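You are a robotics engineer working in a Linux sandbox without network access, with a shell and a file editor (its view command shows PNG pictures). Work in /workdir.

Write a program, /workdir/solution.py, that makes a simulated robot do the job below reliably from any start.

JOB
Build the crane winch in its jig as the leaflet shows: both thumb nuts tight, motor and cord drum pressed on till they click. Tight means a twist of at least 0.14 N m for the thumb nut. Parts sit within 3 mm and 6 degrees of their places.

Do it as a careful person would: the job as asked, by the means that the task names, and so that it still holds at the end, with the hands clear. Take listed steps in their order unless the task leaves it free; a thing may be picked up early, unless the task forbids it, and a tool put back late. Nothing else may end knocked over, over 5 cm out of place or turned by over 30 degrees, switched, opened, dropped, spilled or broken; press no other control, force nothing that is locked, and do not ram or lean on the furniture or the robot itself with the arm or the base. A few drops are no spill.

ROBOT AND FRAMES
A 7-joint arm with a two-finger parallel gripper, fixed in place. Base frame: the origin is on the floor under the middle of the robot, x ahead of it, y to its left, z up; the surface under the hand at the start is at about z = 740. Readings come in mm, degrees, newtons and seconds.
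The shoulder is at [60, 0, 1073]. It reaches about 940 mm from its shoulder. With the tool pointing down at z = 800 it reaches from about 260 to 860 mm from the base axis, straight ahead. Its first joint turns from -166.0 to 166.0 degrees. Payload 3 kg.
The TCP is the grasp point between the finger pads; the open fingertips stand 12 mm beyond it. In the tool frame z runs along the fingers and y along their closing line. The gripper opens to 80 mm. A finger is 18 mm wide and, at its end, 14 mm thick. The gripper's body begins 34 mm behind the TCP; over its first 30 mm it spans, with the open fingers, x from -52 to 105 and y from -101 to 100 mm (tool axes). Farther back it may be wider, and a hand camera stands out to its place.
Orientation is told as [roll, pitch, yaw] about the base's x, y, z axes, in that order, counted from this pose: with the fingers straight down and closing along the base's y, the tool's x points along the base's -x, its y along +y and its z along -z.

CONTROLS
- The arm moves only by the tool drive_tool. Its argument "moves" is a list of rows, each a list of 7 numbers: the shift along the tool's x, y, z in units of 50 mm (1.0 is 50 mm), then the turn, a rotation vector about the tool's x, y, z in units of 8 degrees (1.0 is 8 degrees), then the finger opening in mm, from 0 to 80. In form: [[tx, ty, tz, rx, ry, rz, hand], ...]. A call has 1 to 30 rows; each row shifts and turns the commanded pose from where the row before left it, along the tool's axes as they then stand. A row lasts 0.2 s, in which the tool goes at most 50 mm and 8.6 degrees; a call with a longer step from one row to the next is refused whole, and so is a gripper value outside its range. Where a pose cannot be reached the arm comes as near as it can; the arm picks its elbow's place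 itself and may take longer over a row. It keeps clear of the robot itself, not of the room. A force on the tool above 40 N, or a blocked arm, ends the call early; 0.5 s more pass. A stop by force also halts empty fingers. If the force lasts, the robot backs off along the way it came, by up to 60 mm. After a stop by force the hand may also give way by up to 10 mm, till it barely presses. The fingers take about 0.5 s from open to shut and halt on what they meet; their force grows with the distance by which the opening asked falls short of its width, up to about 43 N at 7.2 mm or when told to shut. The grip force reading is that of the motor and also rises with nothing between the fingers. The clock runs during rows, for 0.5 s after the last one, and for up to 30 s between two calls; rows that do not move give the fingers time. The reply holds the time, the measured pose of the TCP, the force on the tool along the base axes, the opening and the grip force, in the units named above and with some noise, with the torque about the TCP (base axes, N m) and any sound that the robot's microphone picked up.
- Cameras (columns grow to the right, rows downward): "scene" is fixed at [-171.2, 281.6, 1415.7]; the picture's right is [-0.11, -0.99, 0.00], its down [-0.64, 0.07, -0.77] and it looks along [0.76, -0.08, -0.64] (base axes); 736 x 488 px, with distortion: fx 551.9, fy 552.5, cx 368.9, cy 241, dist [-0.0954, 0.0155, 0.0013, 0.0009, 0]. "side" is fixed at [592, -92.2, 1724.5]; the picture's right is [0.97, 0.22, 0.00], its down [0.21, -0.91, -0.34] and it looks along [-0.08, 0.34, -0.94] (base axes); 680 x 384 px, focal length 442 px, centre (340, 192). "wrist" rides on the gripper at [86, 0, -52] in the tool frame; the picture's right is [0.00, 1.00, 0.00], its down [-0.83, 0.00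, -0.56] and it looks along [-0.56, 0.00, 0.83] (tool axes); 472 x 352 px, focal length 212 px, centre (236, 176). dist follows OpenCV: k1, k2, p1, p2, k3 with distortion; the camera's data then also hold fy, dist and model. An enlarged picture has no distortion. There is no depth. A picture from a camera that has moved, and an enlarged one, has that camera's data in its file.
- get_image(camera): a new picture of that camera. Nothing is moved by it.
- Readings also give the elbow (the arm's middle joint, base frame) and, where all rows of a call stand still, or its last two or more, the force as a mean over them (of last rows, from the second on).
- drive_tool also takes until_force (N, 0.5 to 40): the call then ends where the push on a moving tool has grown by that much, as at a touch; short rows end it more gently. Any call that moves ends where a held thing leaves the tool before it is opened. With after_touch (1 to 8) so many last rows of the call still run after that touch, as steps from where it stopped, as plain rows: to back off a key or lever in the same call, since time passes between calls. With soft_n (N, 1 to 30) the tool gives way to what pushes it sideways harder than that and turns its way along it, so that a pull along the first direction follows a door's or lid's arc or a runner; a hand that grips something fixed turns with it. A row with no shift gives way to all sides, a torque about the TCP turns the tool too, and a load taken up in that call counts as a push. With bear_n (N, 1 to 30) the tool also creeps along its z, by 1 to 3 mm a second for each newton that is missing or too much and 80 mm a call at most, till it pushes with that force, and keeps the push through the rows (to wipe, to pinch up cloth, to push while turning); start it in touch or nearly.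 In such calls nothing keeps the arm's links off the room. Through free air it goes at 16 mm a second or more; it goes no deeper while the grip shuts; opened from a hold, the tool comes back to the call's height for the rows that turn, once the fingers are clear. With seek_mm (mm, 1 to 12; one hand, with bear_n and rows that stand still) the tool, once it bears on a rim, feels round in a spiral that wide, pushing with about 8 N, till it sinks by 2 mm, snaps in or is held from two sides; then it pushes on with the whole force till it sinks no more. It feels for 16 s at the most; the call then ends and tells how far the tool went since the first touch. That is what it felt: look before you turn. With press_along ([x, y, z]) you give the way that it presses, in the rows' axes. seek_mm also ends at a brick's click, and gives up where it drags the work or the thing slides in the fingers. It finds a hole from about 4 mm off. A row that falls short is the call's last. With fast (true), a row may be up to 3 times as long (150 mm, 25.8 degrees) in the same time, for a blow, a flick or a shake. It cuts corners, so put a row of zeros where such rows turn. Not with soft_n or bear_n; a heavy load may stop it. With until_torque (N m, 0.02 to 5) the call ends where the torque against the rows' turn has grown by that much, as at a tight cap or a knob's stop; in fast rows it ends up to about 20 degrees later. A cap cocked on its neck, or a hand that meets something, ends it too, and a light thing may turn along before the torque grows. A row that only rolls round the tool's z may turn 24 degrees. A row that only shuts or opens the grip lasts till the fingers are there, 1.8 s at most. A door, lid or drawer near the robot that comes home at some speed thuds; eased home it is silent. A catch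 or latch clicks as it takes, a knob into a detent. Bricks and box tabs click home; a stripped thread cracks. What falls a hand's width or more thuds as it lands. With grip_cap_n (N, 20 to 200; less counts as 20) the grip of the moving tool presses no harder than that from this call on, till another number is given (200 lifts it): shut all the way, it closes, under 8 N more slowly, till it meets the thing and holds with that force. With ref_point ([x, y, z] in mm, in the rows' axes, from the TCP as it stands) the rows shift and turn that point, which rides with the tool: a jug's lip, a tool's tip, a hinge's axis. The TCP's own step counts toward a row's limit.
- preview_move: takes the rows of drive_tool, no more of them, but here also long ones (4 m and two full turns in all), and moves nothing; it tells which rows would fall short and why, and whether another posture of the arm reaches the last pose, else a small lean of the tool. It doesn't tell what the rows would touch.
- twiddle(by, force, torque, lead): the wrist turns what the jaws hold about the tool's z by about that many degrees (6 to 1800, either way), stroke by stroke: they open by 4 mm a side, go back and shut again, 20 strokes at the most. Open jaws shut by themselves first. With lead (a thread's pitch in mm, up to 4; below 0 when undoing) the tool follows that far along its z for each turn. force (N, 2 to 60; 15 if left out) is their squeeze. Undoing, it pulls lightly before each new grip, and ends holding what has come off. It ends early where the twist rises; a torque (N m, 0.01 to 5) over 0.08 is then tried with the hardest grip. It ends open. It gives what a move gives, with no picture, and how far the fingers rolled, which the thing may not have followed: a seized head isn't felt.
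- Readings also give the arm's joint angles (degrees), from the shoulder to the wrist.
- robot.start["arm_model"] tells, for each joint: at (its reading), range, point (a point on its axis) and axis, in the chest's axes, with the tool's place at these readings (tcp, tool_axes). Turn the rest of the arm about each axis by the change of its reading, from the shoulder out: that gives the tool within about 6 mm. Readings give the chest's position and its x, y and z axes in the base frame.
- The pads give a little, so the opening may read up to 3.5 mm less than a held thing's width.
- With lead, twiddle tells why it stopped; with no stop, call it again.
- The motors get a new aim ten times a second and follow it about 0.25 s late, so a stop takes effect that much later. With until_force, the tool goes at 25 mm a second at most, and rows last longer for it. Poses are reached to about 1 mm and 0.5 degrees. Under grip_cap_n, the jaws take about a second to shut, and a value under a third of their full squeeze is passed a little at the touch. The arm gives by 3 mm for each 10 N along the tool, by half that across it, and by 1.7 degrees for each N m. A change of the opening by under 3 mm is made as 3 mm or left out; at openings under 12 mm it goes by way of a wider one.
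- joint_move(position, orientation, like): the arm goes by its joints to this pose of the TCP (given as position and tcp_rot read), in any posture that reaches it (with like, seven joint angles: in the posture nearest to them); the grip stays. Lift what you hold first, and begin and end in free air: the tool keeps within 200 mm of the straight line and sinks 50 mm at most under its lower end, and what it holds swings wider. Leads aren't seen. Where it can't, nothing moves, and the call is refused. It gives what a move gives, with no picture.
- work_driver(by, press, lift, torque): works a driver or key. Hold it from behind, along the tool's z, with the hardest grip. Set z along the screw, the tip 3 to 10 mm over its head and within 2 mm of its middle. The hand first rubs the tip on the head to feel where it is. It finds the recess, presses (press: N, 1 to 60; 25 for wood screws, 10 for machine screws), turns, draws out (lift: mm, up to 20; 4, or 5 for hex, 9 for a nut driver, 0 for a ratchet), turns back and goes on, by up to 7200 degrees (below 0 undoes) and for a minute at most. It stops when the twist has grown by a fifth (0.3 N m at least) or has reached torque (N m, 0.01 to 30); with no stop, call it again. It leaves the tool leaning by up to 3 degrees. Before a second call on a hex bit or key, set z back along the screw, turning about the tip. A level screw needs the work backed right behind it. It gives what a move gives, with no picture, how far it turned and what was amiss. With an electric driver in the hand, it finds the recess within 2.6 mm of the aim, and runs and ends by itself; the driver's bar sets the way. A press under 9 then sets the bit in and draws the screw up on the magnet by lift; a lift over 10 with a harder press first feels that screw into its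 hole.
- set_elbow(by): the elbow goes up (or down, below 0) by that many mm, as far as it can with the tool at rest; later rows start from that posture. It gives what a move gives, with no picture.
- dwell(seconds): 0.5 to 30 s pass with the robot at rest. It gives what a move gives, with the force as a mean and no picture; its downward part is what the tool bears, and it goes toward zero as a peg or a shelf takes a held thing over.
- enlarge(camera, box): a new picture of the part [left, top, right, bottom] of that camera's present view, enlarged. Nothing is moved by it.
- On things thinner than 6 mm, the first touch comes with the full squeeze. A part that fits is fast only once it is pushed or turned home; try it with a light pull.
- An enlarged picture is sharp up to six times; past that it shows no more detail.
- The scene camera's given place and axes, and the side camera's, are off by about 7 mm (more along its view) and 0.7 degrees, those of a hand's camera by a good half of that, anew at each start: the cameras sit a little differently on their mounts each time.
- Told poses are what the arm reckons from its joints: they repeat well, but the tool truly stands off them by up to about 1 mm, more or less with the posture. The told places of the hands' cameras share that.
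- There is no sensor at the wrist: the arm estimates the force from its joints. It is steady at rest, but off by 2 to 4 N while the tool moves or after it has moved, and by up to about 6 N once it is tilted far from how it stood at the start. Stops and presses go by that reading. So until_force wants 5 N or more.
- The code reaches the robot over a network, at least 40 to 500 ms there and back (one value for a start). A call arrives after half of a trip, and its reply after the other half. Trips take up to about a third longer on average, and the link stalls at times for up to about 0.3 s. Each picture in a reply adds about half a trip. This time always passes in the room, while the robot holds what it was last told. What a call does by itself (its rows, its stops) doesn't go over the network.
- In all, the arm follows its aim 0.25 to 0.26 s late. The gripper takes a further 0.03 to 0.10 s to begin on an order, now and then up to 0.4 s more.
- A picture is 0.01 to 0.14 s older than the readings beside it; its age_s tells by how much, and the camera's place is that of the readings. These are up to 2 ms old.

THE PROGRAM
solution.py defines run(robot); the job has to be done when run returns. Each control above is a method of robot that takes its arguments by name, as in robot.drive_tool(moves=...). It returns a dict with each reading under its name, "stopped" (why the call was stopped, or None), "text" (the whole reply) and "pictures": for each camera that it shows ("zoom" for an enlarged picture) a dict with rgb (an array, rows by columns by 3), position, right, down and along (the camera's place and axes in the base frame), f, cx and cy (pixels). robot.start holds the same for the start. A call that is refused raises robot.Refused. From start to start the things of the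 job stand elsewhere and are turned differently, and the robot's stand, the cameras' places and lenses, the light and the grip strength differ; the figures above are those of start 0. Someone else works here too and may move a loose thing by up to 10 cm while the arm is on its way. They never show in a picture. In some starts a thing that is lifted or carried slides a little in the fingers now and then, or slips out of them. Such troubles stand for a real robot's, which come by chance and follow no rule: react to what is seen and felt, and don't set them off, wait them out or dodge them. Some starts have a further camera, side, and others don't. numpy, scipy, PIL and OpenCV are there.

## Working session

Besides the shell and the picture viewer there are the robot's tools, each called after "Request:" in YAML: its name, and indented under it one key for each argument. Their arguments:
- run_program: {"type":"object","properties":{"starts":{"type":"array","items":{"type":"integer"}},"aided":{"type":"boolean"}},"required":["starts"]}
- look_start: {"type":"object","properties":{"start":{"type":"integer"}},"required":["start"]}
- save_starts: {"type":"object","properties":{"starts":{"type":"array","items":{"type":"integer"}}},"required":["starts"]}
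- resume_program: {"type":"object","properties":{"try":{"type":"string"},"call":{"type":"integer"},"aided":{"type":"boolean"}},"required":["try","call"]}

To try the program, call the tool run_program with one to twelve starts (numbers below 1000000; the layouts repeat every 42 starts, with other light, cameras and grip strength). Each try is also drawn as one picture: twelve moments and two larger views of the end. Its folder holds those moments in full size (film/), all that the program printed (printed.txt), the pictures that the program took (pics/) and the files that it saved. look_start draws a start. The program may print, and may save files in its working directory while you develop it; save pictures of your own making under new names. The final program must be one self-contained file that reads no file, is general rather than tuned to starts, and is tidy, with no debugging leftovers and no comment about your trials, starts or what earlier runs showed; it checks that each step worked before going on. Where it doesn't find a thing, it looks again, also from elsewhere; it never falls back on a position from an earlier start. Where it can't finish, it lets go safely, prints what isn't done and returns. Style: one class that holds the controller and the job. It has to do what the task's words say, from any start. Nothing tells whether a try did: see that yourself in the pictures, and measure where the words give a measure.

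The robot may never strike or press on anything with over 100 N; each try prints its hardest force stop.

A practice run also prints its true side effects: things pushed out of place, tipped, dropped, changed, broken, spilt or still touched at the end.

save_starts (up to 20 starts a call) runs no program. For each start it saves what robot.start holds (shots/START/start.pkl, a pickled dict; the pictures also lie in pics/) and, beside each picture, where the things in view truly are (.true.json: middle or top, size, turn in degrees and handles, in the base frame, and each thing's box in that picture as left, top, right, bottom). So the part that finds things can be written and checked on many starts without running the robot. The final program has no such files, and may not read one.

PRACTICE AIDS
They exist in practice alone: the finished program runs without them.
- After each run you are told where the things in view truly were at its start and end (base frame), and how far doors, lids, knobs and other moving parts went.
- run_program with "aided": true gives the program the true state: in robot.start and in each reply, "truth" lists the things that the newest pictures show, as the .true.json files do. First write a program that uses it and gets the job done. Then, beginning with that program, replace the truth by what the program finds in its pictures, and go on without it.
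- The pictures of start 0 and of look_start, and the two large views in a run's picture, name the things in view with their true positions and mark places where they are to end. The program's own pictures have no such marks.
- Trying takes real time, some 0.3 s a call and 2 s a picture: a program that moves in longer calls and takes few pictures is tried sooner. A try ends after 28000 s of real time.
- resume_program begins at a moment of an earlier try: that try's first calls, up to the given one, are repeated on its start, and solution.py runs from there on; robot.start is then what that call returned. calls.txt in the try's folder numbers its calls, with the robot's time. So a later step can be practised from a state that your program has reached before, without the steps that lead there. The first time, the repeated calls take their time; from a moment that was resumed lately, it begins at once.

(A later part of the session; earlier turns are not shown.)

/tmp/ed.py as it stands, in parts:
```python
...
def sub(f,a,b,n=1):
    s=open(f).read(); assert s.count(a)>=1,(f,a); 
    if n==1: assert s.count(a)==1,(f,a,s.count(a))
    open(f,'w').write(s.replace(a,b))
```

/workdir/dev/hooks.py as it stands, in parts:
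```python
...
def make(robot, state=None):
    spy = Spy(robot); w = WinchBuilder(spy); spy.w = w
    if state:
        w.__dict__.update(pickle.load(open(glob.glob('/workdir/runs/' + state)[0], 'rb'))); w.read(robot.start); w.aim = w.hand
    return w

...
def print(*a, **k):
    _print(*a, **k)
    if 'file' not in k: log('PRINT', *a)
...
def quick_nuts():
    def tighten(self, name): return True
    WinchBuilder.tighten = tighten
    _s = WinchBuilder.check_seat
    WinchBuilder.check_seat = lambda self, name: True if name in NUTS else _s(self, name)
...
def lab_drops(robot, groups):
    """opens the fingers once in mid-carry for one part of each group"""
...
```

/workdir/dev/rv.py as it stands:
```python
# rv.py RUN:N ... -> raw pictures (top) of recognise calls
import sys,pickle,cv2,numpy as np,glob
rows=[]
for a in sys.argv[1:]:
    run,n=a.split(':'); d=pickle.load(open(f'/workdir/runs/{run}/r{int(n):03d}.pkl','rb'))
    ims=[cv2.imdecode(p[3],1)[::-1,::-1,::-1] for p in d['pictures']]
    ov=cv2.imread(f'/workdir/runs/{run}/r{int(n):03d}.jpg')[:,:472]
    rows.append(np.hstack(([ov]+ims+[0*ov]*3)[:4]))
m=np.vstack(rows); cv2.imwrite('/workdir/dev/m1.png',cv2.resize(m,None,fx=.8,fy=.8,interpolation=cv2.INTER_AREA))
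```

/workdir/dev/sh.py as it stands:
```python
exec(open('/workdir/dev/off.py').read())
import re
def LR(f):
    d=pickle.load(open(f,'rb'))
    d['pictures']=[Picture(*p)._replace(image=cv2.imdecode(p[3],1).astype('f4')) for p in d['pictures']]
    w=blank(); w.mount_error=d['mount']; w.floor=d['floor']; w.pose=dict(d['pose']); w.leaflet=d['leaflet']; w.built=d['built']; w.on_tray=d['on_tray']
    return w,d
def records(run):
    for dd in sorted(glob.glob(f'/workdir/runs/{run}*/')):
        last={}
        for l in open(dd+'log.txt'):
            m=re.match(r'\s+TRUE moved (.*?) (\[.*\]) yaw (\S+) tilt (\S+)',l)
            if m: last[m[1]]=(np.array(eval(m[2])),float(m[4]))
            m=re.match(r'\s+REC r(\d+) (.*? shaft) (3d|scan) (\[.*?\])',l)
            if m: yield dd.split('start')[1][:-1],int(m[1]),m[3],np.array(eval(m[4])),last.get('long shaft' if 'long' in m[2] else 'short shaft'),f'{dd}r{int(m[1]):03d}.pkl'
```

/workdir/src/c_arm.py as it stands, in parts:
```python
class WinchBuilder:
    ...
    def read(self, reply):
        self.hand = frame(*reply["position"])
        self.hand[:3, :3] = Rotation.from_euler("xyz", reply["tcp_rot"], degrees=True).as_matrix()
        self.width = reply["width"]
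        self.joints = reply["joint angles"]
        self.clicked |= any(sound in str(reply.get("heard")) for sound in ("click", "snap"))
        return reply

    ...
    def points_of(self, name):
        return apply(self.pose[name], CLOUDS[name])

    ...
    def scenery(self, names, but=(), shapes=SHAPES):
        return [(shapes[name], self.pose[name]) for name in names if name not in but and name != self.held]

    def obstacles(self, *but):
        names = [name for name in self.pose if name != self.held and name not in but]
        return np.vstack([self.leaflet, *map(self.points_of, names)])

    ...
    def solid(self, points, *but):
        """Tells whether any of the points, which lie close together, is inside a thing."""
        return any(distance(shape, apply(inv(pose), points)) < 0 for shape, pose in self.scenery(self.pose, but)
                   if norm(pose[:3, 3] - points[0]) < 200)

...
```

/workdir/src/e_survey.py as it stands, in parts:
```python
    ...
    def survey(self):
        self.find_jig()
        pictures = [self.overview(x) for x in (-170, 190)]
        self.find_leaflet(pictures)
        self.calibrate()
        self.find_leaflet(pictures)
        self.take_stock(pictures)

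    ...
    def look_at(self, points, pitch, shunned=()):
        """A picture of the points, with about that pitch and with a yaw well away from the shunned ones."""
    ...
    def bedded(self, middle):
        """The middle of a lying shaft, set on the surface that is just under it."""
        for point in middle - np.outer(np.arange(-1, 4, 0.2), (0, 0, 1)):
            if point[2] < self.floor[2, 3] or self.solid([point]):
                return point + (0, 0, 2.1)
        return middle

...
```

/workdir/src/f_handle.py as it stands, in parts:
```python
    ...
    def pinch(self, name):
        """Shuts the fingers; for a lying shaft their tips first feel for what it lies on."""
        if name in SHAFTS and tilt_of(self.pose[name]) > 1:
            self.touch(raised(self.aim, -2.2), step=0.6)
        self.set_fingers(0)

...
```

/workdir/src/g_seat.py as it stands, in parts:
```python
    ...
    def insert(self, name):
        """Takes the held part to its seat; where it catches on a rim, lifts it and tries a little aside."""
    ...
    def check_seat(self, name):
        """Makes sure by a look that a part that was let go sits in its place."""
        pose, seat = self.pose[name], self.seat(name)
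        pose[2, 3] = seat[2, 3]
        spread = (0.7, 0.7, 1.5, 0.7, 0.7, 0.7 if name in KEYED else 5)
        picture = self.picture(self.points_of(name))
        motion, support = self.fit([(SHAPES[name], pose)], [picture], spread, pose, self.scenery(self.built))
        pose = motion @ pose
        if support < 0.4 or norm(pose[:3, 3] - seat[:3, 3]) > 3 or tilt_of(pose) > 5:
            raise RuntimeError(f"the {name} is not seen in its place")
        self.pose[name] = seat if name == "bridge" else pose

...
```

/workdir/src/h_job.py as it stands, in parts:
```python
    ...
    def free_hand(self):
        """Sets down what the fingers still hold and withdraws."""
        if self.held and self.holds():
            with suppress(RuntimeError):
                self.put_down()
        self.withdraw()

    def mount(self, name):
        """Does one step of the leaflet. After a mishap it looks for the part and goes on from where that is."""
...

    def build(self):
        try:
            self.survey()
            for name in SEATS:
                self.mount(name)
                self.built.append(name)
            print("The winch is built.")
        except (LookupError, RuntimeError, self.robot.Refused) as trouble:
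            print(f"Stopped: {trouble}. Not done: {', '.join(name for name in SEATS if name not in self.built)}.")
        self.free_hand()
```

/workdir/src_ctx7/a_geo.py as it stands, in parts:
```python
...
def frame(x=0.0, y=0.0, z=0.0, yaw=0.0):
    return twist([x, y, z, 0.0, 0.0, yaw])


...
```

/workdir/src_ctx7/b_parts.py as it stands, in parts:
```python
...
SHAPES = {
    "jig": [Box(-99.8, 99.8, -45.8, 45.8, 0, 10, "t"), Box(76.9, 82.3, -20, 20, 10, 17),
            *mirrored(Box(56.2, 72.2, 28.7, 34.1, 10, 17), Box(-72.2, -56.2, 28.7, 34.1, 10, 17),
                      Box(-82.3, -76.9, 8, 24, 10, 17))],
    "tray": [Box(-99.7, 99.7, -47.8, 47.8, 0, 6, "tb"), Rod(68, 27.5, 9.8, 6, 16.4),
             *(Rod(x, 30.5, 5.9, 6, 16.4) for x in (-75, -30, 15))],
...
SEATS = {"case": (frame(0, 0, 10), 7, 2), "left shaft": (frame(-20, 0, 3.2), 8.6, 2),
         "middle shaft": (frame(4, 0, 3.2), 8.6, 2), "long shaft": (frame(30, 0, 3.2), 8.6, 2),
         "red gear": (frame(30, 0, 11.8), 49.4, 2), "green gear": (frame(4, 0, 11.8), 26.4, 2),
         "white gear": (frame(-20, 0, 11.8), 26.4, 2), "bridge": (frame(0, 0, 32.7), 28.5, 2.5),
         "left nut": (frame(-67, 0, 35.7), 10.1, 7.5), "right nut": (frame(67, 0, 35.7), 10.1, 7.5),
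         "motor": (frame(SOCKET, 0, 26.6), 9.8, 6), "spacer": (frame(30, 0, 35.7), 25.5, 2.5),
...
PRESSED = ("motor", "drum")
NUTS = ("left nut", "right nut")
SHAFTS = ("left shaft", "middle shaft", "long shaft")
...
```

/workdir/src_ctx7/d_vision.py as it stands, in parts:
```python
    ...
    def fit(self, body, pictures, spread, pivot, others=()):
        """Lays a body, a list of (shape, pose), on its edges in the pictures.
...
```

```bash
cd /workdir && python - <<'PY'
import sys; sys.path.insert(0,'dev')
from ed import sub
f='src/g_seat.py'
sub(f,'''        motion, support = self.fit([(SHAPES[name], pose)], [picture], spread, pose, self.scenery(self.built))
''','''        motion, support = self.fit([(SHAPES[name], pose)], [picture], spread, pose, self.scenery(self.built, [name]))
''')
f='src/h_job.py'
sub(f,'''    def build(self):
        try:
            self.survey()
            for name in SEATS:
                self.mount(name)
                self.built.append(name)
            print("The winch is built.")
        except (LookupError, RuntimeError, self.robot.Refused) as trouble:
            print(f"Stopped: {trouble}. Not done: {', '.join(name for name in SEATS if name not in self.built)}.")
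        self.free_hand()
''','''    def review(self):
        """Looks the finished winch over, and strikes off what has left its place."""
        self.look_at(self.points_of("case"), 0)
        for name in ("case", "bridge", *NUTS, *PRESSED):
            try:
                self.check_seat(name)
            except RuntimeError:
                self.built.remove(name)

    def build(self):
        try:
            self.survey()
            for name in SEATS:
                self.mount(name)
                self.built.append(name)
            self.review()
        except (LookupError, RuntimeError, self.robot.Refused) as trouble:
            print(f"Stopped: {trouble}.")
            self.free_hand()
        missing = [name for name in SEATS if name not in self.built]
        print(f"Not done: {', '.join(missing)}." if missing else "The winch is built.")
''')
PY
cat > dev/x.py <<'PY'
def run(robot):
    quick_nuts()
    lab_drops(robot, [SHAFTS])
    for k in list(SEATS)[4:]: del SEATS[k]
    WinchBuilder.review = lambda self: None
    make(robot).build()
PY
dev/mk.sh dev/x.py
```

```text
(no output)
```

Request:
run_program:
  starts: [1,4,5,7,44,45,53,56,57,60]
  aided: true

```text
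start 1: the program ran to its end; ended at 537 s after 256 calls; force stops 0; side effects: none; picture: runs/036_start1/film.png
truly, at the start (base frame, mm): winch case middle [623.0, 72.0, 763.0], turned 4.0 degrees; long shaft middle [516.0, -389.0, 775.0], turned 82.0 degrees; red gear middle [456.0, -456.0, 756.0], turned 82.0 degrees; green gear middle [446.0, -520.0, 756.0], turned 82.0 degrees; white gear middle [465.0, -392.0, 756.0], turned 82.0 degrees; bridge plate middle [445.0, 153.0, 746.0], turned -105.0 degrees; spacer middle [290.0, 12.0, 744.0], turned 18.0 degrees; thumb nut middle [519.0, -46.0, 747.0], turned -49.0 degrees; thumb nut middle [310.0, -136.0, 747.0], turned -34.0 degrees; winch motor middle [492.0, -530.0, 766.0], turned -98.0 degrees; cord drum middle [330.0, -399.0, 752.0], turned -61.0 degrees; gear stand middle [475.0, -459.0, 749.0], turned -98.0 degrees; leaflet middle [719.0, -289.0, 873.0], turned -93.0 degrees
truly, at the end (base frame, mm): winch case middle [517.0, -175.0, 773.0], turned -90.0 degrees; long shaft middle [549.0, 65.0, 769.0], turned -169.0 degrees; red gear middle [456.0, -456.0, 756.0], turned 82.0 degrees; green gear middle [446.0, -520.0, 756.0], turned 82.0 degrees; white gear middle [465.0, -392.0, 756.0], turned 82.0 degrees; bridge plate middle [445.0, 153.0, 746.0], turned -105.0 degrees; spacer middle [290.0, 12.0, 744.0], turned 18.0 degrees; thumb nut middle [519.0, -46.0, 747.0], turned -49.0 degrees; thumb nut middle [310.0, -136.0, 747.0], turned -34.0 degrees; winch motor middle [492.0, -530.0, 766.0], turned -98.0 degrees; cord drum middle [330.0, -399.0, 752.0], turned -61.0 degrees; gear stand middle [475.0, -459.0, 749.0], turned -98.0 degrees
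Trying again: LAB dropped the long shaft at row 11 of 14.
Trying again: the long shaft lies askew in the fingers.
Stopped: the long shaft was not found.
Not done: long shaft.

start 4: the program ran to its end; ended at 295 s after 159 calls; force stops 0; side effects: none; picture: runs/036_start4/film.png
truly, at the start (base frame, mm): winch case middle [658.0, 283.0, 763.0], turned 139.0 degrees; long shaft middle [739.0, 54.0, 775.0], turned 113.0 degrees; red gear middle [722.0, -35.0, 756.0], turned 113.0 degrees; green gear middle [747.0, -94.0, 756.0], turned 113.0 degrees; white gear middle [697.0, 25.0, 756.0], turned 113.0 degrees; bridge plate middle [424.0, 437.0, 746.0], turned -148.0 degrees; spacer middle [817.0, 115.0, 744.0], turned -101.0 degrees; thumb nut middle [452.0, 130.0, 747.0], turned -60.0 degrees; thumb nut middle [458.0, 310.0, 747.0], turned 60.0 degrees; winch motor middle [792.0, -79.0, 766.0], turned -67.0 degrees; cord drum middle [547.0, -3.0, 752.0], turned 100.0 degrees
truly, at the end (base frame, mm): winch case middle [595.0, 207.0, 773.0], turned -45.0 degrees; long shaft middle [620.0, 182.0, 782.0], turned 165.0 degrees; short shaft middle [601.0, 200.0, 770.0], turned -141.0 degrees; short shaft middle [585.0, 217.0, 770.0], turned -149.0 degrees; red gear middle [722.0, -35.0, 756.0], turned 113.0 degrees; green gear middle [747.0, -94.0, 756.0], turned 113.0 degrees; white gear middle [696.0, 25.0, 756.0], turned 113.0 degrees; bridge plate middle [424.0, 437.0, 746.0], turned -148.0 degrees; spacer middle [817.0, 115.0, 744.0], turned -101.0 degrees; thumb nut middle [452.0, 130.0, 747.0], turned -60.0 degrees; thumb nut middle [458.0, 310.0, 747.0], turned 60.0 degrees; winch motor middle [791.0, -79.0, 766.0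], turned -67.0 degrees; cord drum middle [547.0, -3.0, 752.0], turned 100.0 degrees; gear stand middle [740.0, -27.0, 749.0], turned -67.0 degrees; leaflet middle [803.0, 393.0, 873.0], turned -50.0 degrees
Trying again: LAB dropped the middle shaft at row 14 of 16.
Trying again: the fingers missed the middle shaft.
Trying again: the middle shaft has to be gripped anew.
The winch is built.

start 5: the program ran to its end; ended at 662 s after 294 calls; force stops 0; side effects: none; picture: runs/036_start5/film.png
truly, at the start (base frame, mm): winch case middle [434.0, 438.0, 763.0], turned 113.0 degrees; long shaft middle [721.0, 144.0, 775.0], turned 115.0 degrees; short shaft middle [741.0, 103.0, 763.0], turned 115.0 degrees; short shaft middle [760.0, 62.0, 763.0], turned 115.0 degrees; red gear middle [708.0, 55.0, 756.0], turned 115.0 degrees; green gear middle [736.0, -4.0, 756.0], turned 115.0 degrees; white gear middle [680.0, 113.0, 756.0], turned 115.0 degrees; bridge plate middle [354.0, 254.0, 746.0], turned -165.0 degrees; spacer middle [473.0, 171.0, 744.0], turned 44.0 degrees; thumb nut middle [453.0, 55.0, 747.0], turned -98.0 degrees; thumb nut middle [684.0, 319.0, 747.0], turned -137.0 degrees; winch motor middle [780.0, 13.0, 766.0], turned -65.0 degrees; cord drum middle [428.0, 132.0, 752.0], turned -159.0 degrees; leaflet middle [707.0, 484.0, 873.0], turned -42.0 degrees; centre column middle [189.0, 613.0, 801.0], turned -45.0 degrees; collar middle [125.0, 556.0, 744.0], turned 135.0 degrees
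truly, at the end (base frame, mm): winch case middle [560.0, 242.0, 773.0], turned -45.0 degrees; long shaft middle [721.0, 144.0, 775.0], turned 115.0 degrees; short shaft middle [741.0, 103.0, 763.0], turned 115.0 degrees; short shaft middle [577.0, 56.0, 757.0], turned -127.0 degrees; red gear middle [708.0, 55.0, 756.0], turned 115.0 degrees; green gear middle [736.0, -4.0, 756.0], turned 115.0 degrees; white gear middle [680.0, 113.0, 756.0], turned 115.0 degrees; bridge plate middle [354.0, 254.0, 746.0], turned -165.0 degrees; spacer middle [473.0, 171.0, 744.0], turned 44.0 degrees; thumb nut middle [453.0, 55.0, 747.0], turned -98.0 degrees; thumb nut middle [684.0, 319.0, 747.0], turned -137.0 degrees; winch motor middle [779.0, 13.0, 766.0], turned -65.0 degrees; cord drum middle [428.0, 132.0, 752.0], turned -159.0 degrees; leaflet middle [707.0, 484.0, 873.0], turned -42.0 degrees; centre column middle [189.0, 613.0, 801.0], turned -45.0 degrees; collar middle [125.0, 556.0, 744.0], turned 135.0 degrees
Trying again: LAB dropped the left shaft at row 8 of 18.
Trying again: the left shaft lies askew in the fingers.
Trying again: the left shaft has to be gripped anew.
Stopped: the left shaft was not found.
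Not done: left shaft, middle shaft, long shaft.

start 7: the program ran to its end; ended at 376 s after 196 calls; force stops 0; side effects: none; picture: runs/036_start7/film.png
truly, at the start (base frame, mm): winch case middle [85.0, 537.0, 763.0], turned -27.0 degrees; long shaft middle [493.0, 589.0, 775.0], turned -168.0 degrees; short shaft middle [537.0, 598.0, 763.0], turned -168.0 degrees; short shaft middle [581.0, 608.0, 763.0], turned -168.0 degrees; red gear middle [577.0, 556.0, 756.0], turned -168.0 degrees; green gear middle [641.0, 569.0, 756.0], turned -168.0 degrees; white gear middle [514.0, 542.0, 756.0], turned -168.0 degrees; bridge plate middle [91.0, 356.0, 746.0], turned 17.0 degrees; spacer middle [261.0, 286.0, 744.0], turned 25.0 degrees; thumb nut middle [397.0, 415.0, 747.0], turned -114.0 degrees; thumb nut middle [387.0, 294.0, 747.0], turned -129.0 degrees; winch motor middle [634.0, 616.0, 766.0], turned 12.0 degrees; cord drum middle [303.0, 378.0, 752.0], turned -99.0 degrees; centre column middle [-200.0, 517.0, 801.0], turned 0.0 degrees; top knob middle [-215.0, 362.0, 755.0], turned 0.0 degrees; collar middle [-205.0, 432.0, 744.0], turned 180.0 degrees
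truly, at the end (base frame, mm): winch case middle [325.0, 517.0, 773.0], turned 0.0 degrees; long shaft middle [360.0, 517.0, 782.0], turned -165.0 degrees; short shaft middle [334.0, 518.0, 770.0], turned -144.0 degrees; short shaft middle [310.0, 518.0, 770.0], turned -150.0 degrees; red gear middle [576.0, 556.0, 756.0], turned -168.0 degrees; green gear middle [640.0, 570.0, 756.0], turned -168.0 degrees; white gear middle [513.0, 543.0, 756.0], turned -168.0 degrees; bridge plate middle [91.0, 356.0, 746.0], turned 17.0 degrees; spacer middle [261.0, 286.0, 744.0], turned 25.0 degrees; thumb nut middle [397.0, 415.0, 747.0], turned -114.0 degrees; thumb nut middle [387.0, 294.0, 747.0], turned -129.0 degrees; winch motor middle [633.0, 616.0, 766.0], turned 12.0 degrees; cord drum middle [303.0, 378.0, 752.0], turned -99.0 degrees; gear stand middle [572.0, 576.0, 749.0], turned 12.0 degrees; leaflet middle [219.0, 773.0, 873.0], turned -1.0 degrees
Trying again: LAB dropped the middle shaft at row 13 of 15.
Trying again: the fingers missed the middle shaft.
Trying again: the fingers missed the middle shaft.
Trying again: the middle shaft lies askew in the fingers.
Trying again: the middle shaft has to be gripped anew.
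The winch is built.

start 44: the program ran to its end; ended at 336 s after 159 calls; force stops 0; side effects: none; picture: runs/036_start44/film.png
truly, at the start (base frame, mm): winch case middle [522.0, 489.0, 763.0], turned -148.0 degrees; long shaft middle [818.0, 184.0, 775.0], turned 122.0 degrees; red gear middle [815.0, 94.0, 756.0], turned 122.0 degrees; green gear middle [850.0, 39.0, 756.0], turned 122.0 degrees; white gear middle [781.0, 149.0, 756.0], turned 122.0 degrees; bridge plate middle [332.0, 398.0, 746.0], turned -89.0 degrees; spacer middle [613.0, 397.0, 744.0], turned -62.0 degrees; thumb nut middle [687.0, 353.0, 747.0], turned -75.0 degrees; thumb nut middle [735.0, 305.0, 747.0], turned 123.0 degrees; winch motor middle [891.0, 61.0, 766.0], turned -58.0 degrees; cord drum middle [562.0, 18.0, 752.0], turned 18.0 degrees
truly, at the end (base frame, mm): winch case middle [596.0, 278.0, 773.0], turned -45.0 degrees; long shaft middle [620.0, 253.0, 782.0], turned 135.0 degrees; short shaft middle [602.0, 272.0, 770.0], turned 141.0 degrees; short shaft middle [585.0, 288.0, 770.0], turned 150.0 degrees; red gear middle [815.0, 93.0, 756.0], turned 122.0 degrees; green gear middle [850.0, 38.0, 756.0], turned 122.0 degrees; white gear middle [781.0, 148.0, 756.0], turned 122.0 degrees; bridge plate middle [332.0, 398.0, 746.0], turned -89.0 degrees; spacer middle [613.0, 397.0, 744.0], turned -62.0 degrees; thumb nut middle [687.0, 353.0, 747.0], turned -75.0 degrees; thumb nut middle [735.0, 305.0, 747.0], turned 123.0 degrees; winch motor middle [891.0, 61.0, 766.0], turned -58.0 degrees; cord drum middle [562.0, 18.0, 752.0], turned 18.0 degrees; gear stand middle [832.0, 104.0, 749.0], turned -58.0 degrees; leaflet middle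 [856.0, 421.0, 873.0], turned -43.0 degrees
Trying again: LAB dropped the middle shaft at row 6 of 15.
Trying again: the middle shaft lies where it cannot be gripped well.
Trying again: the middle shaft has to be gripped anew.
The winch is built.

start 45: the program ran to its end; ended at 617 s after 249 calls; force stops 0; side effects: none; picture: runs/036_start45/film.png
truly, at the start (base frame, mm): winch case middle [15.0, 569.0, 763.0], turned -143.0 degrees; long shaft middle [457.0, 493.0, 775.0], turned -152.0 degrees; red gear middle [547.0, 483.0, 756.0], turned -152.0 degrees; green gear middle [604.0, 514.0, 756.0], turned -152.0 degrees; white gear middle [489.0, 453.0, 756.0], turned -152.0 degrees; bridge plate middle [333.0, 384.0, 746.0], turned -155.0 degrees; spacer middle [123.0, 350.0, 744.0], turned 141.0 degrees; thumb nut middle [133.0, 613.0, 747.0], turned 167.0 degrees; thumb nut middle [139.0, 572.0, 747.0], turned -114.0 degrees; winch motor middle [585.0, 557.0, 766.0], turned 28.0 degrees; cord drum middle [491.0, 306.0, 752.0], turned 165.0 degrees; gear stand middle [537.0, 501.0, 749.0], turned 28.0 degrees
truly, at the end (base frame, mm): winch case middle [275.0, 517.0, 773.0], turned 0.0 degrees; red gear middle [546.0, 484.0, 756.0], turned -152.0 degrees; green gear middle [604.0, 514.0, 756.0], turned -152.0 degrees; white gear middle [489.0, 454.0, 756.0], turned -152.0 degrees; bridge plate middle [333.0, 384.0, 746.0], turned -155.0 degrees; spacer middle [123.0, 350.0, 744.0], turned 141.0 degrees; thumb nut middle [133.0, 613.0, 747.0], turned 167.0 degrees; thumb nut middle [139.0, 572.0, 747.0], turned -114.0 degrees; winch motor middle [584.0, 557.0, 766.0], turned 28.0 degrees; cord drum middle [491.0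, 306.0, 752.0], turned 165.0 degrees; top knob middle [-265.0, 362.0, 755.0], turned 0.0 degrees; collar middle [-255.0, 432.0, 744.0], turned 180.0 degrees; centre column middle [-250.0, 517.0, 801.0], turned 0.0 degrees; crown gear middle [-355.0, 362.0, 748.0], turned 0.0 degrees
Trying again: LAB dropped the left shaft at row 10 of 18.
Stopped: the left shaft was not found.
Not done: left shaft, middle shaft, long shaft.

start 53: the program ran to its end; ended at 791 s after 247 calls; force stops 0; side effects: none; picture: runs/036_start53/film.png
truly, at the start (base frame, mm): winch case middle [538.0, 358.0, 763.0], turned -25.0 degrees; long shaft middle [796.0, 19.0, 775.0], turned 130.0 degrees; short shaft middle [825.0, -15.0, 763.0], turned 130.0 degrees; short shaft middle [855.0, -50.0, 763.0], turned 130.0 degrees; red gear middle [807.0, -70.0, 756.0], turned 130.0 degrees; green gear middle [849.0, -120.0, 756.0], turned 130.0 degrees; white gear middle [765.0, -21.0, 756.0], turned 130.0 degrees; bridge plate middle [505.0, 131.0, 746.0], turned -42.0 degrees; spacer middle [856.0, 62.0, 744.0], turned 109.0 degrees; thumb nut middle [458.0, 243.0, 747.0], turned 57.0 degrees; thumb nut middle [699.0, -96.0, 747.0], turned 61.0 degrees; winch motor middle [887.0, -92.0, 766.0], turned -50.0 degrees; cord drum middle [817.0, 165.0, 752.0], turned -120.0 degrees
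truly, at the end (base frame, mm): winch case middle [702.0, 171.0, 773.0], turned -45.0 degrees; long shaft middle [796.0, 19.0, 775.0], turned 130.0 degrees; short shaft middle [722.0, 154.0, 755.0], turned 143.0 degrees; short shaft middle [691.0, 182.0, 770.0], turned 167.0 degrees; red gear middle [807.0, -71.0, 756.0], turned 130.0 degrees; green gear middle [849.0, -120.0, 756.0], turned 130.0 degrees; white gear middle [765.0, -21.0, 756.0], turned 130.0 degrees; bridge plate middle [505.0, 131.0, 746.0], turned -42.0 degrees; spacer middle [856.0, 62.0, 744.0], turned 109.0 degrees; thumb nut middle [458.0, 243.0, 747.0], turned 57.0 degrees; thumb nut middle [699.0, -96.0, 747.0], turned 61.0 degrees; winch motor middle [886.0, -92.0, 766.0], turned -50.0 degrees; cord drum middle [817.0, 165.0, 752.0], turned -120.0 degrees; leaflet middle [930.0, 279.0, 873.0], turned -39.0 degrees; gear stand middle [822.0, -58.0, 749.0], turned -50.0 degrees
Trying again: the middle shaft slipped out of the fingers.
Trying again: the middle shaft lies where it cannot be gripped well.
Trying again: the middle shaft lies where it cannot be gripped well.
Trying again: the fingers missed the middle shaft.
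Trying again: the middle shaft lies where it cannot be gripped well.
Trying again: the middle shaft lies where it cannot be gripped well.
Trying again: the middle shaft lies where it cannot be gripped well.
Trying again: the fingers met something beside the middle shaft.
Trying again: the middle shaft lies where it cannot be gripped well.
Trying again: the middle shaft lies where it cannot be gripped well.
Trying again: the middle shaft lies where it cannot be gripped well.
Trying again: the middle shaft lies where it cannot be gripped well.
Trying again: the middle shaft lies where it cannot be gripped well.
Trying again: the fingers met something beside the middle shaft.
Trying again: the middle shaft lies where it cannot be gripped well.
Trying again: the middle shaft lies where it cannot be gripped well.
Stopped: no way was found to mount the middle shaft.
Not done: middle shaft, long shaft.

start 56: the program ran to its end; ended at 300 s after 159 calls; force stops 0; side effects: none; picture: runs/036_start56/film.png
truly, at the start (base frame, mm): winch case middle [424.0, 395.0, 763.0], turned -41.0 degrees; long shaft middle [733.0, 70.0, 775.0], turned 146.0 degrees; red gear middle [767.0, -13.0, 756.0], turned 146.0 degrees; green gear middle [821.0, -49.0, 756.0], turned 146.0 degrees; white gear middle [713.0, 23.0, 756.0], turned 146.0 degrees; bridge plate middle [365.0, 233.0, 746.0], turned -82.0 degrees; spacer middle [852.0, 201.0, 744.0], turned 72.0 degrees; thumb nut middle [495.0, 137.0, 747.0], turned -2.0 degrees; thumb nut middle [546.0, -65.0, 747.0], turned -111.0 degrees; winch motor middle [850.0, -11.0, 766.0], turned -34.0 degrees; cord drum middle [555.0, 115.0, 752.0], turned -168.0 degrees
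truly, at the end (base frame, mm): winch case middle [595.0, 206.0, 773.0], turned -45.0 degrees; long shaft middle [620.0, 181.0, 782.0], turned -164.0 degrees; short shaft middle [602.0, 199.0, 770.0], turned 149.0 degrees; short shaft middle [585.0, 216.0, 770.0], turned 90.0 degrees; red gear middle [767.0, -13.0, 756.0], turned 146.0 degrees; green gear middle [821.0, -49.0, 756.0], turned 146.0 degrees; white gear middle [713.0, 22.0, 756.0], turned 146.0 degrees; bridge plate middle [365.0, 233.0, 746.0], turned -82.0 degrees; spacer middle [852.0, 201.0, 744.0], turned 72.0 degrees; thumb nut middle [495.0, 137.0, 747.0], turned -2.0 degrees; thumb nut middle [546.0, -65.0, 747.0], turned -111.0 degrees; winch motor middle [850.0, -12.0, 766.0], turned -34.0 degrees; cord drum middle [555.0, 115.0, 752.0], turned -168.0 degrees; gear stand middle [778.0, 3.0, 749.0], turned -33.0 degrees; leaflet middle [714.0, 428.0, 873.0], turned -33.0 degrees
Trying again: LAB dropped the long shaft at row 7 of 14.
Trying again: the fingers missed the long shaft.
Trying again: the long shaft has to be gripped anew.
The winch is built.

start 57: the program ran to its end; ended at 826 s after 332 calls; force stops 0; side effects: none; picture: runs/036_start57/film.png
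truly, at the start (base frame, mm): winch case middle [511.0, 361.0, 763.0], turned 135.0 degrees; long shaft middle [826.0, 76.0, 775.0], turned 125.0 degrees; red gear middle [827.0, -15.0, 756.0], turned 125.0 degrees; green gear middle [865.0, -68.0, 756.0], turned 125.0 degrees; white gear middle [790.0, 39.0, 756.0], turned 125.0 degrees; bridge plate middle [476.0, 179.0, 746.0], turned 124.0 degrees; spacer middle [769.0, 259.0, 744.0], turned 91.0 degrees; thumb nut middle [559.0, 84.0, 747.0], turned 6.0 degrees; thumb nut middle [606.0, -34.0, 747.0], turned -110.0 degrees; winch motor middle [905.0, -44.0, 766.0], turned -55.0 degrees; cord drum middle [713.0, -111.0, 752.0], turned -7.0 degrees
truly, at the end (base frame, mm): winch case middle [666.0, 207.0, 773.0], turned -45.0 degrees; red gear middle [828.0, -15.0, 756.0], turned 125.0 degrees; green gear middle [865.0, -68.0, 756.0], turned 125.0 degrees; white gear middle [790.0, 39.0, 756.0], turned 125.0 degrees; bridge plate middle [476.0, 179.0, 746.0], turned 124.0 degrees; spacer middle [769.0, 259.0, 744.0], turned 91.0 degrees; thumb nut middle [559.0, 84.0, 747.0], turned 6.0 degrees; thumb nut middle [606.0, -34.0, 747.0], turned -110.0 degrees; winch motor middle [905.0, -44.0, 766.0], turned -55.0 degrees; cord drum middle [713.0, -111.0, 752.0], turned -7.0 degrees; leaflet middle [761.0, 472.0, 873.0], turned -48.0 degrees; centre column middle [295.0, 578.0, 801.0], turned -45.0 degrees; collar middle [231.0, 521.0, 744.0], turned 135.0 degrees; top knob middle [175.0, 479.0, 755.0], turned -45.0 degrees; striped canopy middle [210.0, 691.0, 760.0], turned -45.0 degrees
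Trying again: LAB dropped the middle shaft at row 3 of 16.
Trying again: the middle shaft has to be gripped anew.
Trying again: the middle shaft has to be gripped anew.
Stopped: the middle shaft was not found.
Not done: middle shaft, long shaft.

start 60: the program ran to its end; ended at 223 s after 104 calls; force stops 0; side effects: none; picture: runs/036_start60/film.png
truly, at the start (base frame, mm): winch case middle [482.0, 508.0, 763.0], turned -57.0 degrees; long shaft middle [800.0, 100.0, 775.0], turned 134.0 degrees; red gear middle [817.0, 12.0, 756.0], turned 134.0 degrees; green gear middle [862.0, -35.0, 756.0], turned 134.0 degrees; white gear middle [772.0, 58.0, 756.0], turned 134.0 degrees; bridge plate middle [366.0, 353.0, 746.0], turned 160.0 degrees; spacer middle [577.0, 314.0, 744.0], turned 5.0 degrees; thumb nut middle [770.0, 205.0, 747.0], turned -89.0 degrees; thumb nut middle [475.0, 94.0, 747.0], turned -71.0 degrees; winch motor middle [898.0, -4.0, 766.0], turned -46.0 degrees; cord drum middle [612.0, -1.0, 752.0], turned 91.0 degrees; centre column middle [295.0, 578.0, 801.0], turned -45.0 degrees; top knob middle [175.0, 479.0, 755.0], turned -45.0 degrees; collar middle [231.0, 521.0, 744.0], turned 135.0 degrees
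truly, at the end (base frame, mm): winch case middle [666.0, 207.0, 773.0], turned -45.0 degrees; long shaft middle [691.0, 182.0, 782.0], turned 45.0 degrees; short shaft middle [673.0, 201.0, 770.0], turned 150.0 degrees; short shaft middle [655.0, 218.0, 770.0], turned 165.0 degrees; red gear middle [817.0, 12.0, 756.0], turned 134.0 degrees; green gear middle [862.0, -35.0, 756.0], turned 134.0 degrees; white gear middle [772.0, 58.0, 756.0], turned 134.0 degrees; bridge plate middle [366.0, 353.0, 746.0], turned 160.0 degrees; spacer middle [577.0, 314.0, 744.0], turned 5.0 degrees; thumb nut middle [770.0, 205.0, 747.0], turned -89.0 degrees; thumb nut middle [475.0, 94.0, 747.0], turned -71.0 degrees; winch motor middle [898.0, -4.0, 766.0], turned -46.0 degrees; cord drum middle [612.0, -1.0, 752.0], turned 91.0 degrees; leaflet middle [846.0, 374.0, 873.0], turned -42.0 degrees; gear stand middle [831.0, 26.0, 749.0], turned -46.0 degrees
Trying again: LAB dropped the long shaft at row 16 of 18.
The winch is built.
```

```bash
cd /workdir && for s in 1 5 45 57; do echo "== $s"; grep "TRUE moved\|LAB\|REC.*3d\|GRIP\|PRINT\|FOUND\|fish" runs/036_start$s/log.txt | head -22 | cut -c1-160; done
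```

```text
== 1
LAB drops ['long shaft']
    TRUE moved winch case [-4.3, -0.1, 32.6] yaw 0.1 tilt 0
    TRUE moved short shaft [-19.3, -0.1, 29.6] yaw -88.9 tilt 0
    TRUE moved short shaft [4.7, -0.0, 29.6] yaw -164.9 tilt 0
PRINT Trying again: LAB dropped the long shaft at row 11 of 14.
    TRUE moved long shaft [35.5, 50.0, 13.6] yaw -178.9 tilt 117
   REC r99 long shaft 3d [30.0, 0.0, 42.0] score 0.29 at [32.4, 20.7, 34.0] tilt 41.8 yaw -88 5.5s
   REC r111 long shaft 3d [34.0, 45.0, 31.0] score 0.49 at [35.7, 47.3, 16.0] tilt 62.7 yaw -101 3.7s
   FOUND long shaft at [35.7, 47.3, 16.0] tilt 62.7 yaw -93
   GRIP long shaft at [35.7, 47.3, 16.0] tilt 62.7 yaw -93 pitch -12 roll 0 wrist 24 in-hand tilt 51 hold [-10.3, 0.0, 52.1] (16, 4) 5.4s
PRINT Trying again: the long shaft lies askew in the fingers.
    TRUE moved long shaft [-244.4, 31.3, 28.6] yaw -78.9 tilt 180
   REC r129 long shaft 3d [-244.0, 31.0, 20.0] score 0.25 at [-245.8, 21.0, 45.3] tilt 38.0 yaw 87 2.1s
   REC r161 long shaft 3d [-258.0, -266.0, 20.0] score 0.38 at [-246.8, -269.8, 6.0] tilt 88.4 yaw 179 2.2s
   REC r222 long shaft 3d [-139.0, -259.0, 20.0] score 0.24 at [-126.2, -268.5, 7.3] tilt 90.0 yaw 2 3.1s
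PRINT Stopped: the long shaft was not found.
PRINT Not done: long shaft.
== 5
LAB drops ['left shaft']
    TRUE moved winch case [-5.3, -0.1, 32.5] yaw 0.2 tilt 0
PRINT Trying again: LAB dropped the left shaft at row 8 of 18.
    TRUE moved short shaft [110.7, 8.7, 7.5] yaw -152.8 tilt 69
   REC r55 left shaft 3d [74.0, 5.0, 42.0] score 0.31 at [45.1, 4.7, 80.7] tilt 66.3 yaw -11 4.5s
   REC r63 left shaft 3d [112.0, 9.0, 26.0] score 0.50 at [110.1, 8.6, 7.4] tilt 61.9 yaw 172 3.0s
   REC r69 left shaft 3d [90.0, 43.0, 29.0] score 0.26 at [90.7, 38.3, 14.5] tilt 25.7 yaw -69 3.5s
   REC r79 left shaft 3d [93.0, -44.0, 29.0] score 0.25 at [94.1, -36.9, 13.1] tilt 32.2 yaw -76 3.4s
   FOUND left shaft at [110.1, 8.6, 7.4] tilt 61.9 yaw 175
   GRIP left shaft at [110.1, 8.6, 7.4] tilt 61.9 yaw 175 pitch -12 roll -13 wrist 103 in-hand tilt 49 hold [-9.8, -2.6, 24.4] (9, 4) 3.1s
PRINT Trying again: the left shaft lies askew in the fingers.
    TRUE moved short shaft [130.1, -110.8, 1.5] yaw -127.8 tilt 90
   REC r95 left shaft 3d [139.0, -121.0, 18.0] score 0.66 at [130.2, -109.8, 0.8] tilt 90.7 yaw 144 2.7s
   REC r101 left shaft 3d [130.0, -110.0, 18.0] score 0.65 at [130.7, -110.2, 0.8] tilt 90.0 yaw -39 1.8s
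   FOUND left shaft at [130.7, -110.2, 1.9] tilt 90.0 yaw 142
   GRIP left shaft at [130.7, -110.2, 1.9] tilt 90.0 yaw 142 pitch -25 roll 0 wrist -46 in-hand tilt 65 hold [13.0, 0.0, 29.7] (16, 4) 1.1s
PRINT Trying again: the left shaft has to be gripped anew.
    TRUE moved short shaft [138.6, -119.2, 16.5] yaw -81.8 tilt 180
   REC r120 left shaft 3d [139.0, -119.0, 18.0] score 0.24 at [141.9, -118.1, 36.8] tilt 31.4 yaw 20 2.7s
   REC r130 left shaft 3d [191.0, -0.0, 30.0] score 0.14 at [187.2, 18.6, 54.3] tilt 13.8 yaw -153 3.6s
   REC r138 left shaft 3d [93.0, -44.0, 29.0] score 0.25 at [91.8, -42.1, 13.8] tilt 21.9 yaw -77 4.3s
   REC r158 left shaft 3d [-97.0, -40.0, 29.0] score 0.26 at [-95.7, -37.6, 12.9] tilt 30.0 yaw -50 3.6s
== 45
LAB drops ['left shaft']
    TRUE moved winch case [-4.5, 0.4, 33.2] yaw 0.1 tilt 0
PRINT Trying again: LAB dropped the left shaft at row 10 of 18.
    TRUE moved short shaft [27.1, 180.5, 2.2] yaw 89.1 tilt 90
   REC r61 left shaft 3d [27.0, 3.0, 39.0] score 0.30 at [38.6, -0.5, 70.8] tilt 91.7 yaw -5 4.1s
   REC r71 left shaft 3d [96.0, 44.0, 29.0] score 0.27 at [99.0, 40.1, 13.6] tilt 23.3 yaw -38 3.8s
   REC r79 left shaft 3d [97.0, -41.0, 29.0] score 0.28 at [97.6, -37.9, 13.7] tilt 27.7 yaw -98 4.5s
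   REC r87 left shaft 3d [-92.0, 44.0, 29.0] score 0.29 at [-72.9, 25.3, 26.7] tilt 25.4 yaw -36 4.1s
   REC r108 left shaft 3d [-117.0, -265.0, 18.0] score 0.37 at [-117.5, -268.8, 0.2] tilt 92.3 yaw 170 2.0s
   REC r126 left shaft 3d [-263.0, -268.0, 18.0] score 0.36 at [-249.5, -268.8, 0.8] tilt 90.0 yaw 176 2.6s
   REC r136 left shaft 3d [-166.0, -265.0, 18.0] score 0.41 at [-152.2, -269.2, 0.8] tilt 90.0 yaw 176 2.4s
   REC r142 left shaft 3d [-152.0, -269.0, 18.0] score 0.39 at [-140.2, -269.2, 0.8] tilt 90.8 yaw 176 2.5s
   REC r171 left shaft 3d [-316.0, -264.0, 18.0] score 0.36 at [-323.5, -269.3, 0.2] tilt 90.0 yaw -175 2.5s
   REC r177 left shaft 3d [-280.0, -264.0, 18.0] score 0.36 at [-282.9, -269.2, 0.8] tilt 91.2 yaw 174 3.0s
   REC r189 left shaft 3d [73.0, -4.0, 42.0] score 0.34 at [48.4, 2.0, 78.7] tilt 90.6 yaw -8 5.3s
   REC r199 left shaft 3d [-70.0, 24.0, 42.0] score 0.28 at [-54.9, 28.7, 26.0] tilt 67.2 yaw 158 6.1s
   REC r205 left shaft 3d [-21.0, 0.0, 29.0] score 0.26 at [0.4, 15.5, 59.3] tilt 21.6 yaw 58 4.4s
PRINT Stopped: the left shaft was not found.
PRINT Not done: left shaft, middle shaft, long shaft.
== 57
LAB drops ['middle shaft']
    TRUE moved winch case [-4.6, 0.3, 32.3] yaw 0.4 tilt 0
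    TRUE moved short shaft [-20.1, 0.2, 29.3] yaw -164.6 tilt 0
PRINT Trying again: LAB dropped the middle shaft at row 3 of 16.
    TRUE moved short shaft [190.5, 11.7, 7.3] yaw -79.6 tilt 90
   REC r78 middle shaft 3d [174.0, 9.0, 42.0] score 0.63 at [191.7, 11.4, 7.3] tilt 92.2 yaw -171 4.0s
   REC r84 middle shaft 3d [192.0, 11.0, 42.0] score 0.64 at [191.7, 11.4, 6.7] tilt 95.5 yaw -172 4.1s
   FOUND middle shaft at [191.7, 11.4, 8.4] tilt 90.0 yaw 10
   GRIP middle shaft at [191.7, 11.4, 8.4] tilt 90.0 yaw 10 pitch 30 roll -0 wrist -94 in-hand tilt 60 hold [13.2, 0.0, 30.1] (9, 4) 1.0s
PRINT Trying again: the middle shaft has to be gripped anew.
    TRUE moved short shaft [104.6, -119.8, 1.3] yaw -119.6 tilt 90
   REC r102 middle shaft 3d [106.0, -120.0, 18.0] score 0.66 at [105.5, -119.9, 1.5] tilt 89.3 yaw -27 1.5s
   FOUND middle shaft at [105.5, -119.9, 2.0] tilt 90.0 yaw -31
   GRIP middle shaft at [105.5, -119.9, 2.0] tilt 90.0 yaw -31 pitch -26 roll 0 wrist -56 in-hand tilt 64 hold [-13.0, 0.0, 29.7] (16, 4) 0.9s
PRINT Trying again: the middle shaft has to be gripped anew.
    TRUE moved short shaft [139.2, -118.8, 16.3] yaw -58.6 tilt 180
   REC r122 middle shaft 3d [140.0, -119.0, 18.0] score 0.25 at [139.1, -119.3, 34.2] tilt 37.6 yaw 9 2.1s
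   REC r135 middle shaft 3d [96.0, -44.0, 29.0] score 0.29 at [92.1, -41.5, 12.3] tilt 36.2 yaw 55 2.8s
   REC r151 middle shaft 3d [97.0, 38.0, 29.0] score 0.27 at [98.2, 37.6, 14.3] tilt 45.9 yaw 8 3.3s
   REC r157 middle shaft 3d [74.0, 6.0, 42.0] score 0.29 at [58.4, -4.6, 74.7] tilt 97.6 yaw -165 3.9s
   REC r169 middle shaft 3d [-88.0, -265.0, 18.0] score 0.36 at [-74.4, -269.4, -0.5] tilt 89.9 yaw -8 2.0s
   REC r175 middle shaft 3d [-75.0, -280.0, 18.0] score 0.37 at [-60.7, -269.7, -0.5] tilt 90.1 yaw 2 1.9s
```

```bash
cd /workdir && grep -A2 "REC r129" runs/036_start1/log.txt | cut -c1-150; grep -A2 "REC r120" runs/036_start5/log.txt | cut -c1-150; grep -A2 "REC r122" runs/036_start57/log.txt | cut -c1-150; for s in 4 7 44 56; do grep -B6 "FOUND.*tilt 0.0" runs/036_start$s/log.txt | grep "fit\|FOUND" | cut -c1-130; done; python dev/rv.py 036_start1:129 036_start5:120 036_start57:122
```

```text
   REC r129 long shaft 3d [-244.0, 31.0, 20.0] score 0.25 at [-245.8, 21.0, 45.3] tilt 38.0 yaw 87 2.1s
   fit44 long shaft q=0.35 d [-1.48, 0.71, -1.23, -0.15, 0.08, 0.0] at [-245.2, 29.52, -1.23] 90.1 tilt 0.2
#130 t250 drive n12  p [-264.06, 6.76, 176.5] [-0.3, 30.2, 229.9] F [0.8, -0.1, 1.3] T -0.01 w 79.9 g 0.1 j3/7 4.2 -71.6  
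   REC r120 left shaft 3d [139.0, -119.0, 18.0] score 0.24 at [141.9, -118.1, 36.8] tilt 31.4 yaw 20 2.7s
   fit25 left shaft q=0.48 d [0.99, -0.09, -0.67, 0.05, -0.31, -0.0] at [139.36, -117.99, -0.67] 45.2 tilt 0.3
#121 t255 drive n7  p [168.22, -125.73, 176.8] [0.0, 29.9, -14.8] F [-2.3, 1.2, 2.5] T 0.07 w 80.1 g 0.0 j3/7 -18.3 35.9  
   REC r122 middle shaft 3d [140.0, -119.0, 18.0] score 0.25 at [139.1, -119.3, 34.2] tilt 37.6 yaw 9 2.1s
   fit36 middle shaft q=0.45 d [-0.1, 0.57, -0.31, 0.26, -0.07, 0.0] at [139.56, -118.98, -0.31] 45.4 tilt 0.3
#123 t281 drive n7  p [168.75, -127.16, 176.7] [-0.2, 29.7, -14.6] F [-3.1, -0.3, -0.8] T -0.19 w 80.0 g 0.0 j3/7 -17.5 37.3  
   fit32 middle shaft q=0.50 d [-0.13, -0.12, -0.36, -0.24, -0.22, 0.0] at [-175.68, 59.93, -0.36] 44.7 tilt 0.3
   FOUND middle shaft at [-175.8, 59.9, 17.1] tilt 0.0 yaw 178
   fit43 middle shaft q=0.52 d [-0.14, 0.69, -0.65, 0.23, 0.12, -0.0] at [-245.58, 1.2, -0.65] 0.1 tilt 0.3
   FOUND middle shaft at [-245.5, 1.1, 16.8] tilt 0.0 yaw -62
   fit30 middle shaft q=0.56 d [1.61, -2.06, -0.29, 0.13, -0.61, 0.0] at [72.67, -119.75, -0.29] 45.0 tilt 0.6
   FOUND middle shaft at [72.6, -119.9, 17.2] tilt 0.0 yaw -123
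```

View /workdir/dev/m1.png

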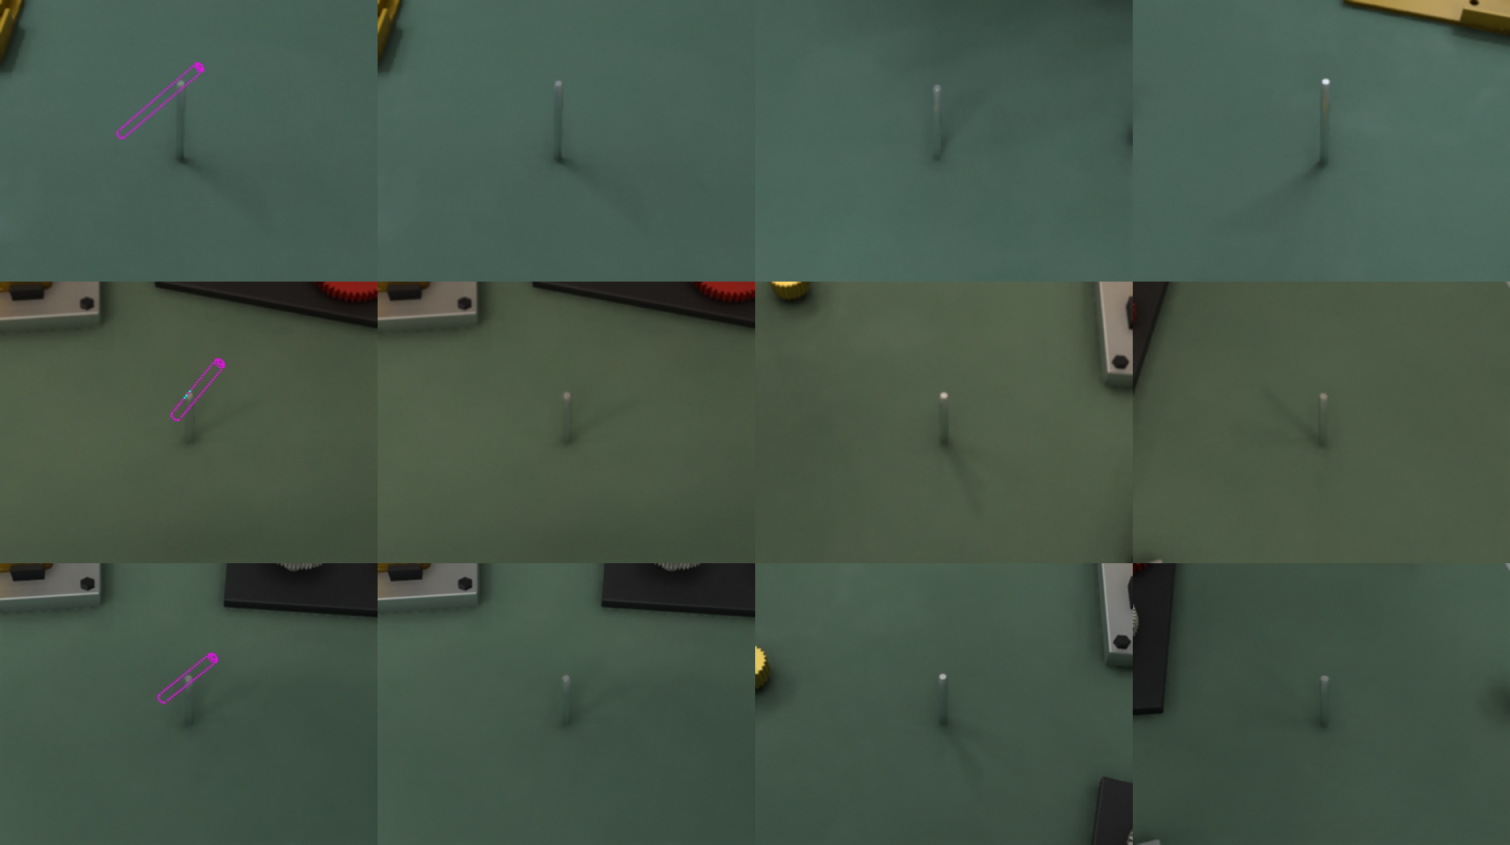

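```bash
cd /workdir && cat > dev/sh7.py <<'PY'
exec(open('/workdir/dev/sh.py').read())
out={True:[],False:[]}
for s,k,kind,pt,tr,f in list(records('036'))+list(records('035')):
    if kind!='3d' or tr is None: continue
    w,d=LR(f); w.width=80; name=d['name']; point=d['args'][0]
    pose=frame(*point[:2],w.floor[2,3])
    if norm((w.obstacles()-point)[:,:2],axis=1).min()<15 or w.solid([pose[:3,3]+(0,0,3)]): continue
    near=norm(tr[0][:2]-pt[:2])<12; true=near and tr[1]%180<5
    sup=[round(w.fit([(SHAPES[name],pose)],[p._replace(image=p.image*g) for p in d['pictures']],(4,4,.7,1.5,1.5,0),pose,w.scenery(w.near(point)))[1],2) for g in (1,2,3)]
    out[true].append((sup,'lying' if near else '',f[14:26],pt[:2].tolist()))
for o in out[True]: print(o)
print()
for o in sorted(out[False],key=lambda o:-o[0][1])[:14]: print(o)
print([o[0] for o in sorted(out[False],key=lambda o:-o[0][1]) if not o[1]][:12])
PY
python dev/sh7.py
```

```text
([0.46, 0.59, 0.63], 'lying', '036_start1/r', [-244.0, 31.0])
([0.5, 0.62, 0.65], 'lying', '036_start4/r', [-176.0, 60.0])
([0.56, 0.71, 0.77], 'lying', '036_start44/', [70.0, -119.0])
([0.47, 0.65, 0.73], 'lying', '036_start5/r', [139.0, -119.0])
([0.43, 0.58, 0.63], 'lying', '036_start57/', [140.0, -119.0])
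([0.52, 0.64, 0.67], 'lying', '036_start7/r', [-245.0, 1.0])

([0.31, 0.42, 0.49], 'lying', '036_start56/', [104.0, -149.0])
([0.24, 0.41, 0.48], '', '036_start1/r', [-139.0, -259.0])
([0.26, 0.41, 0.53], '', '035_start4/r', [-129.0, -50.0])
([0.27, 0.37, 0.47], 'lying', '036_start56/', [118.0, 27.0])
([0.2, 0.35, 0.43], 'lying', '036_start7/r', [-245.0, -1.0])
([0.22, 0.34, 0.43], 'lying', '036_start56/', [119.0, 30.0])
([0.29, 0.33, 0.43], 'lying', '036_start44/', [70.0, -120.0])
([0.31, 0.33, 0.35], '', '036_start45/', [-316.0, -264.0])
([0.27, 0.33, 0.31], '', '036_start57/', [-305.0, -271.0])
([0.22, 0.33, 0.46], 'lying', '035_start12/', [-0.0, -119.0])
([0.18, 0.32, 0.39], '', '036_start1/r', [-258.0, -266.0])
([0.24, 0.32, 0.36], 'lying', '035_start13/', [104.0, -119.0])
([0.26, 0.31, 0.4], '', '036_start45/', [-117.0, -265.0])
([0.23, 0.31, 0.33], 'lying', '035_start1/r', [87.0, -118.0])
[[0.24, 0.41, 0.48], [0.26, 0.41, 0.53], [0.31, 0.33, 0.35], [0.27, 0.33, 0.31], [0.18, 0.32, 0.39], [0.26, 0.31, 0.4], [0.21, 0.31, 0.41], [0.16, 0.3, 0.31], [0.24, 0.3, 0.35], [0.25, 0.29, 0.34], [0.15, 0.28, 0.35], [0.2, 0.27, 0.31]]
```

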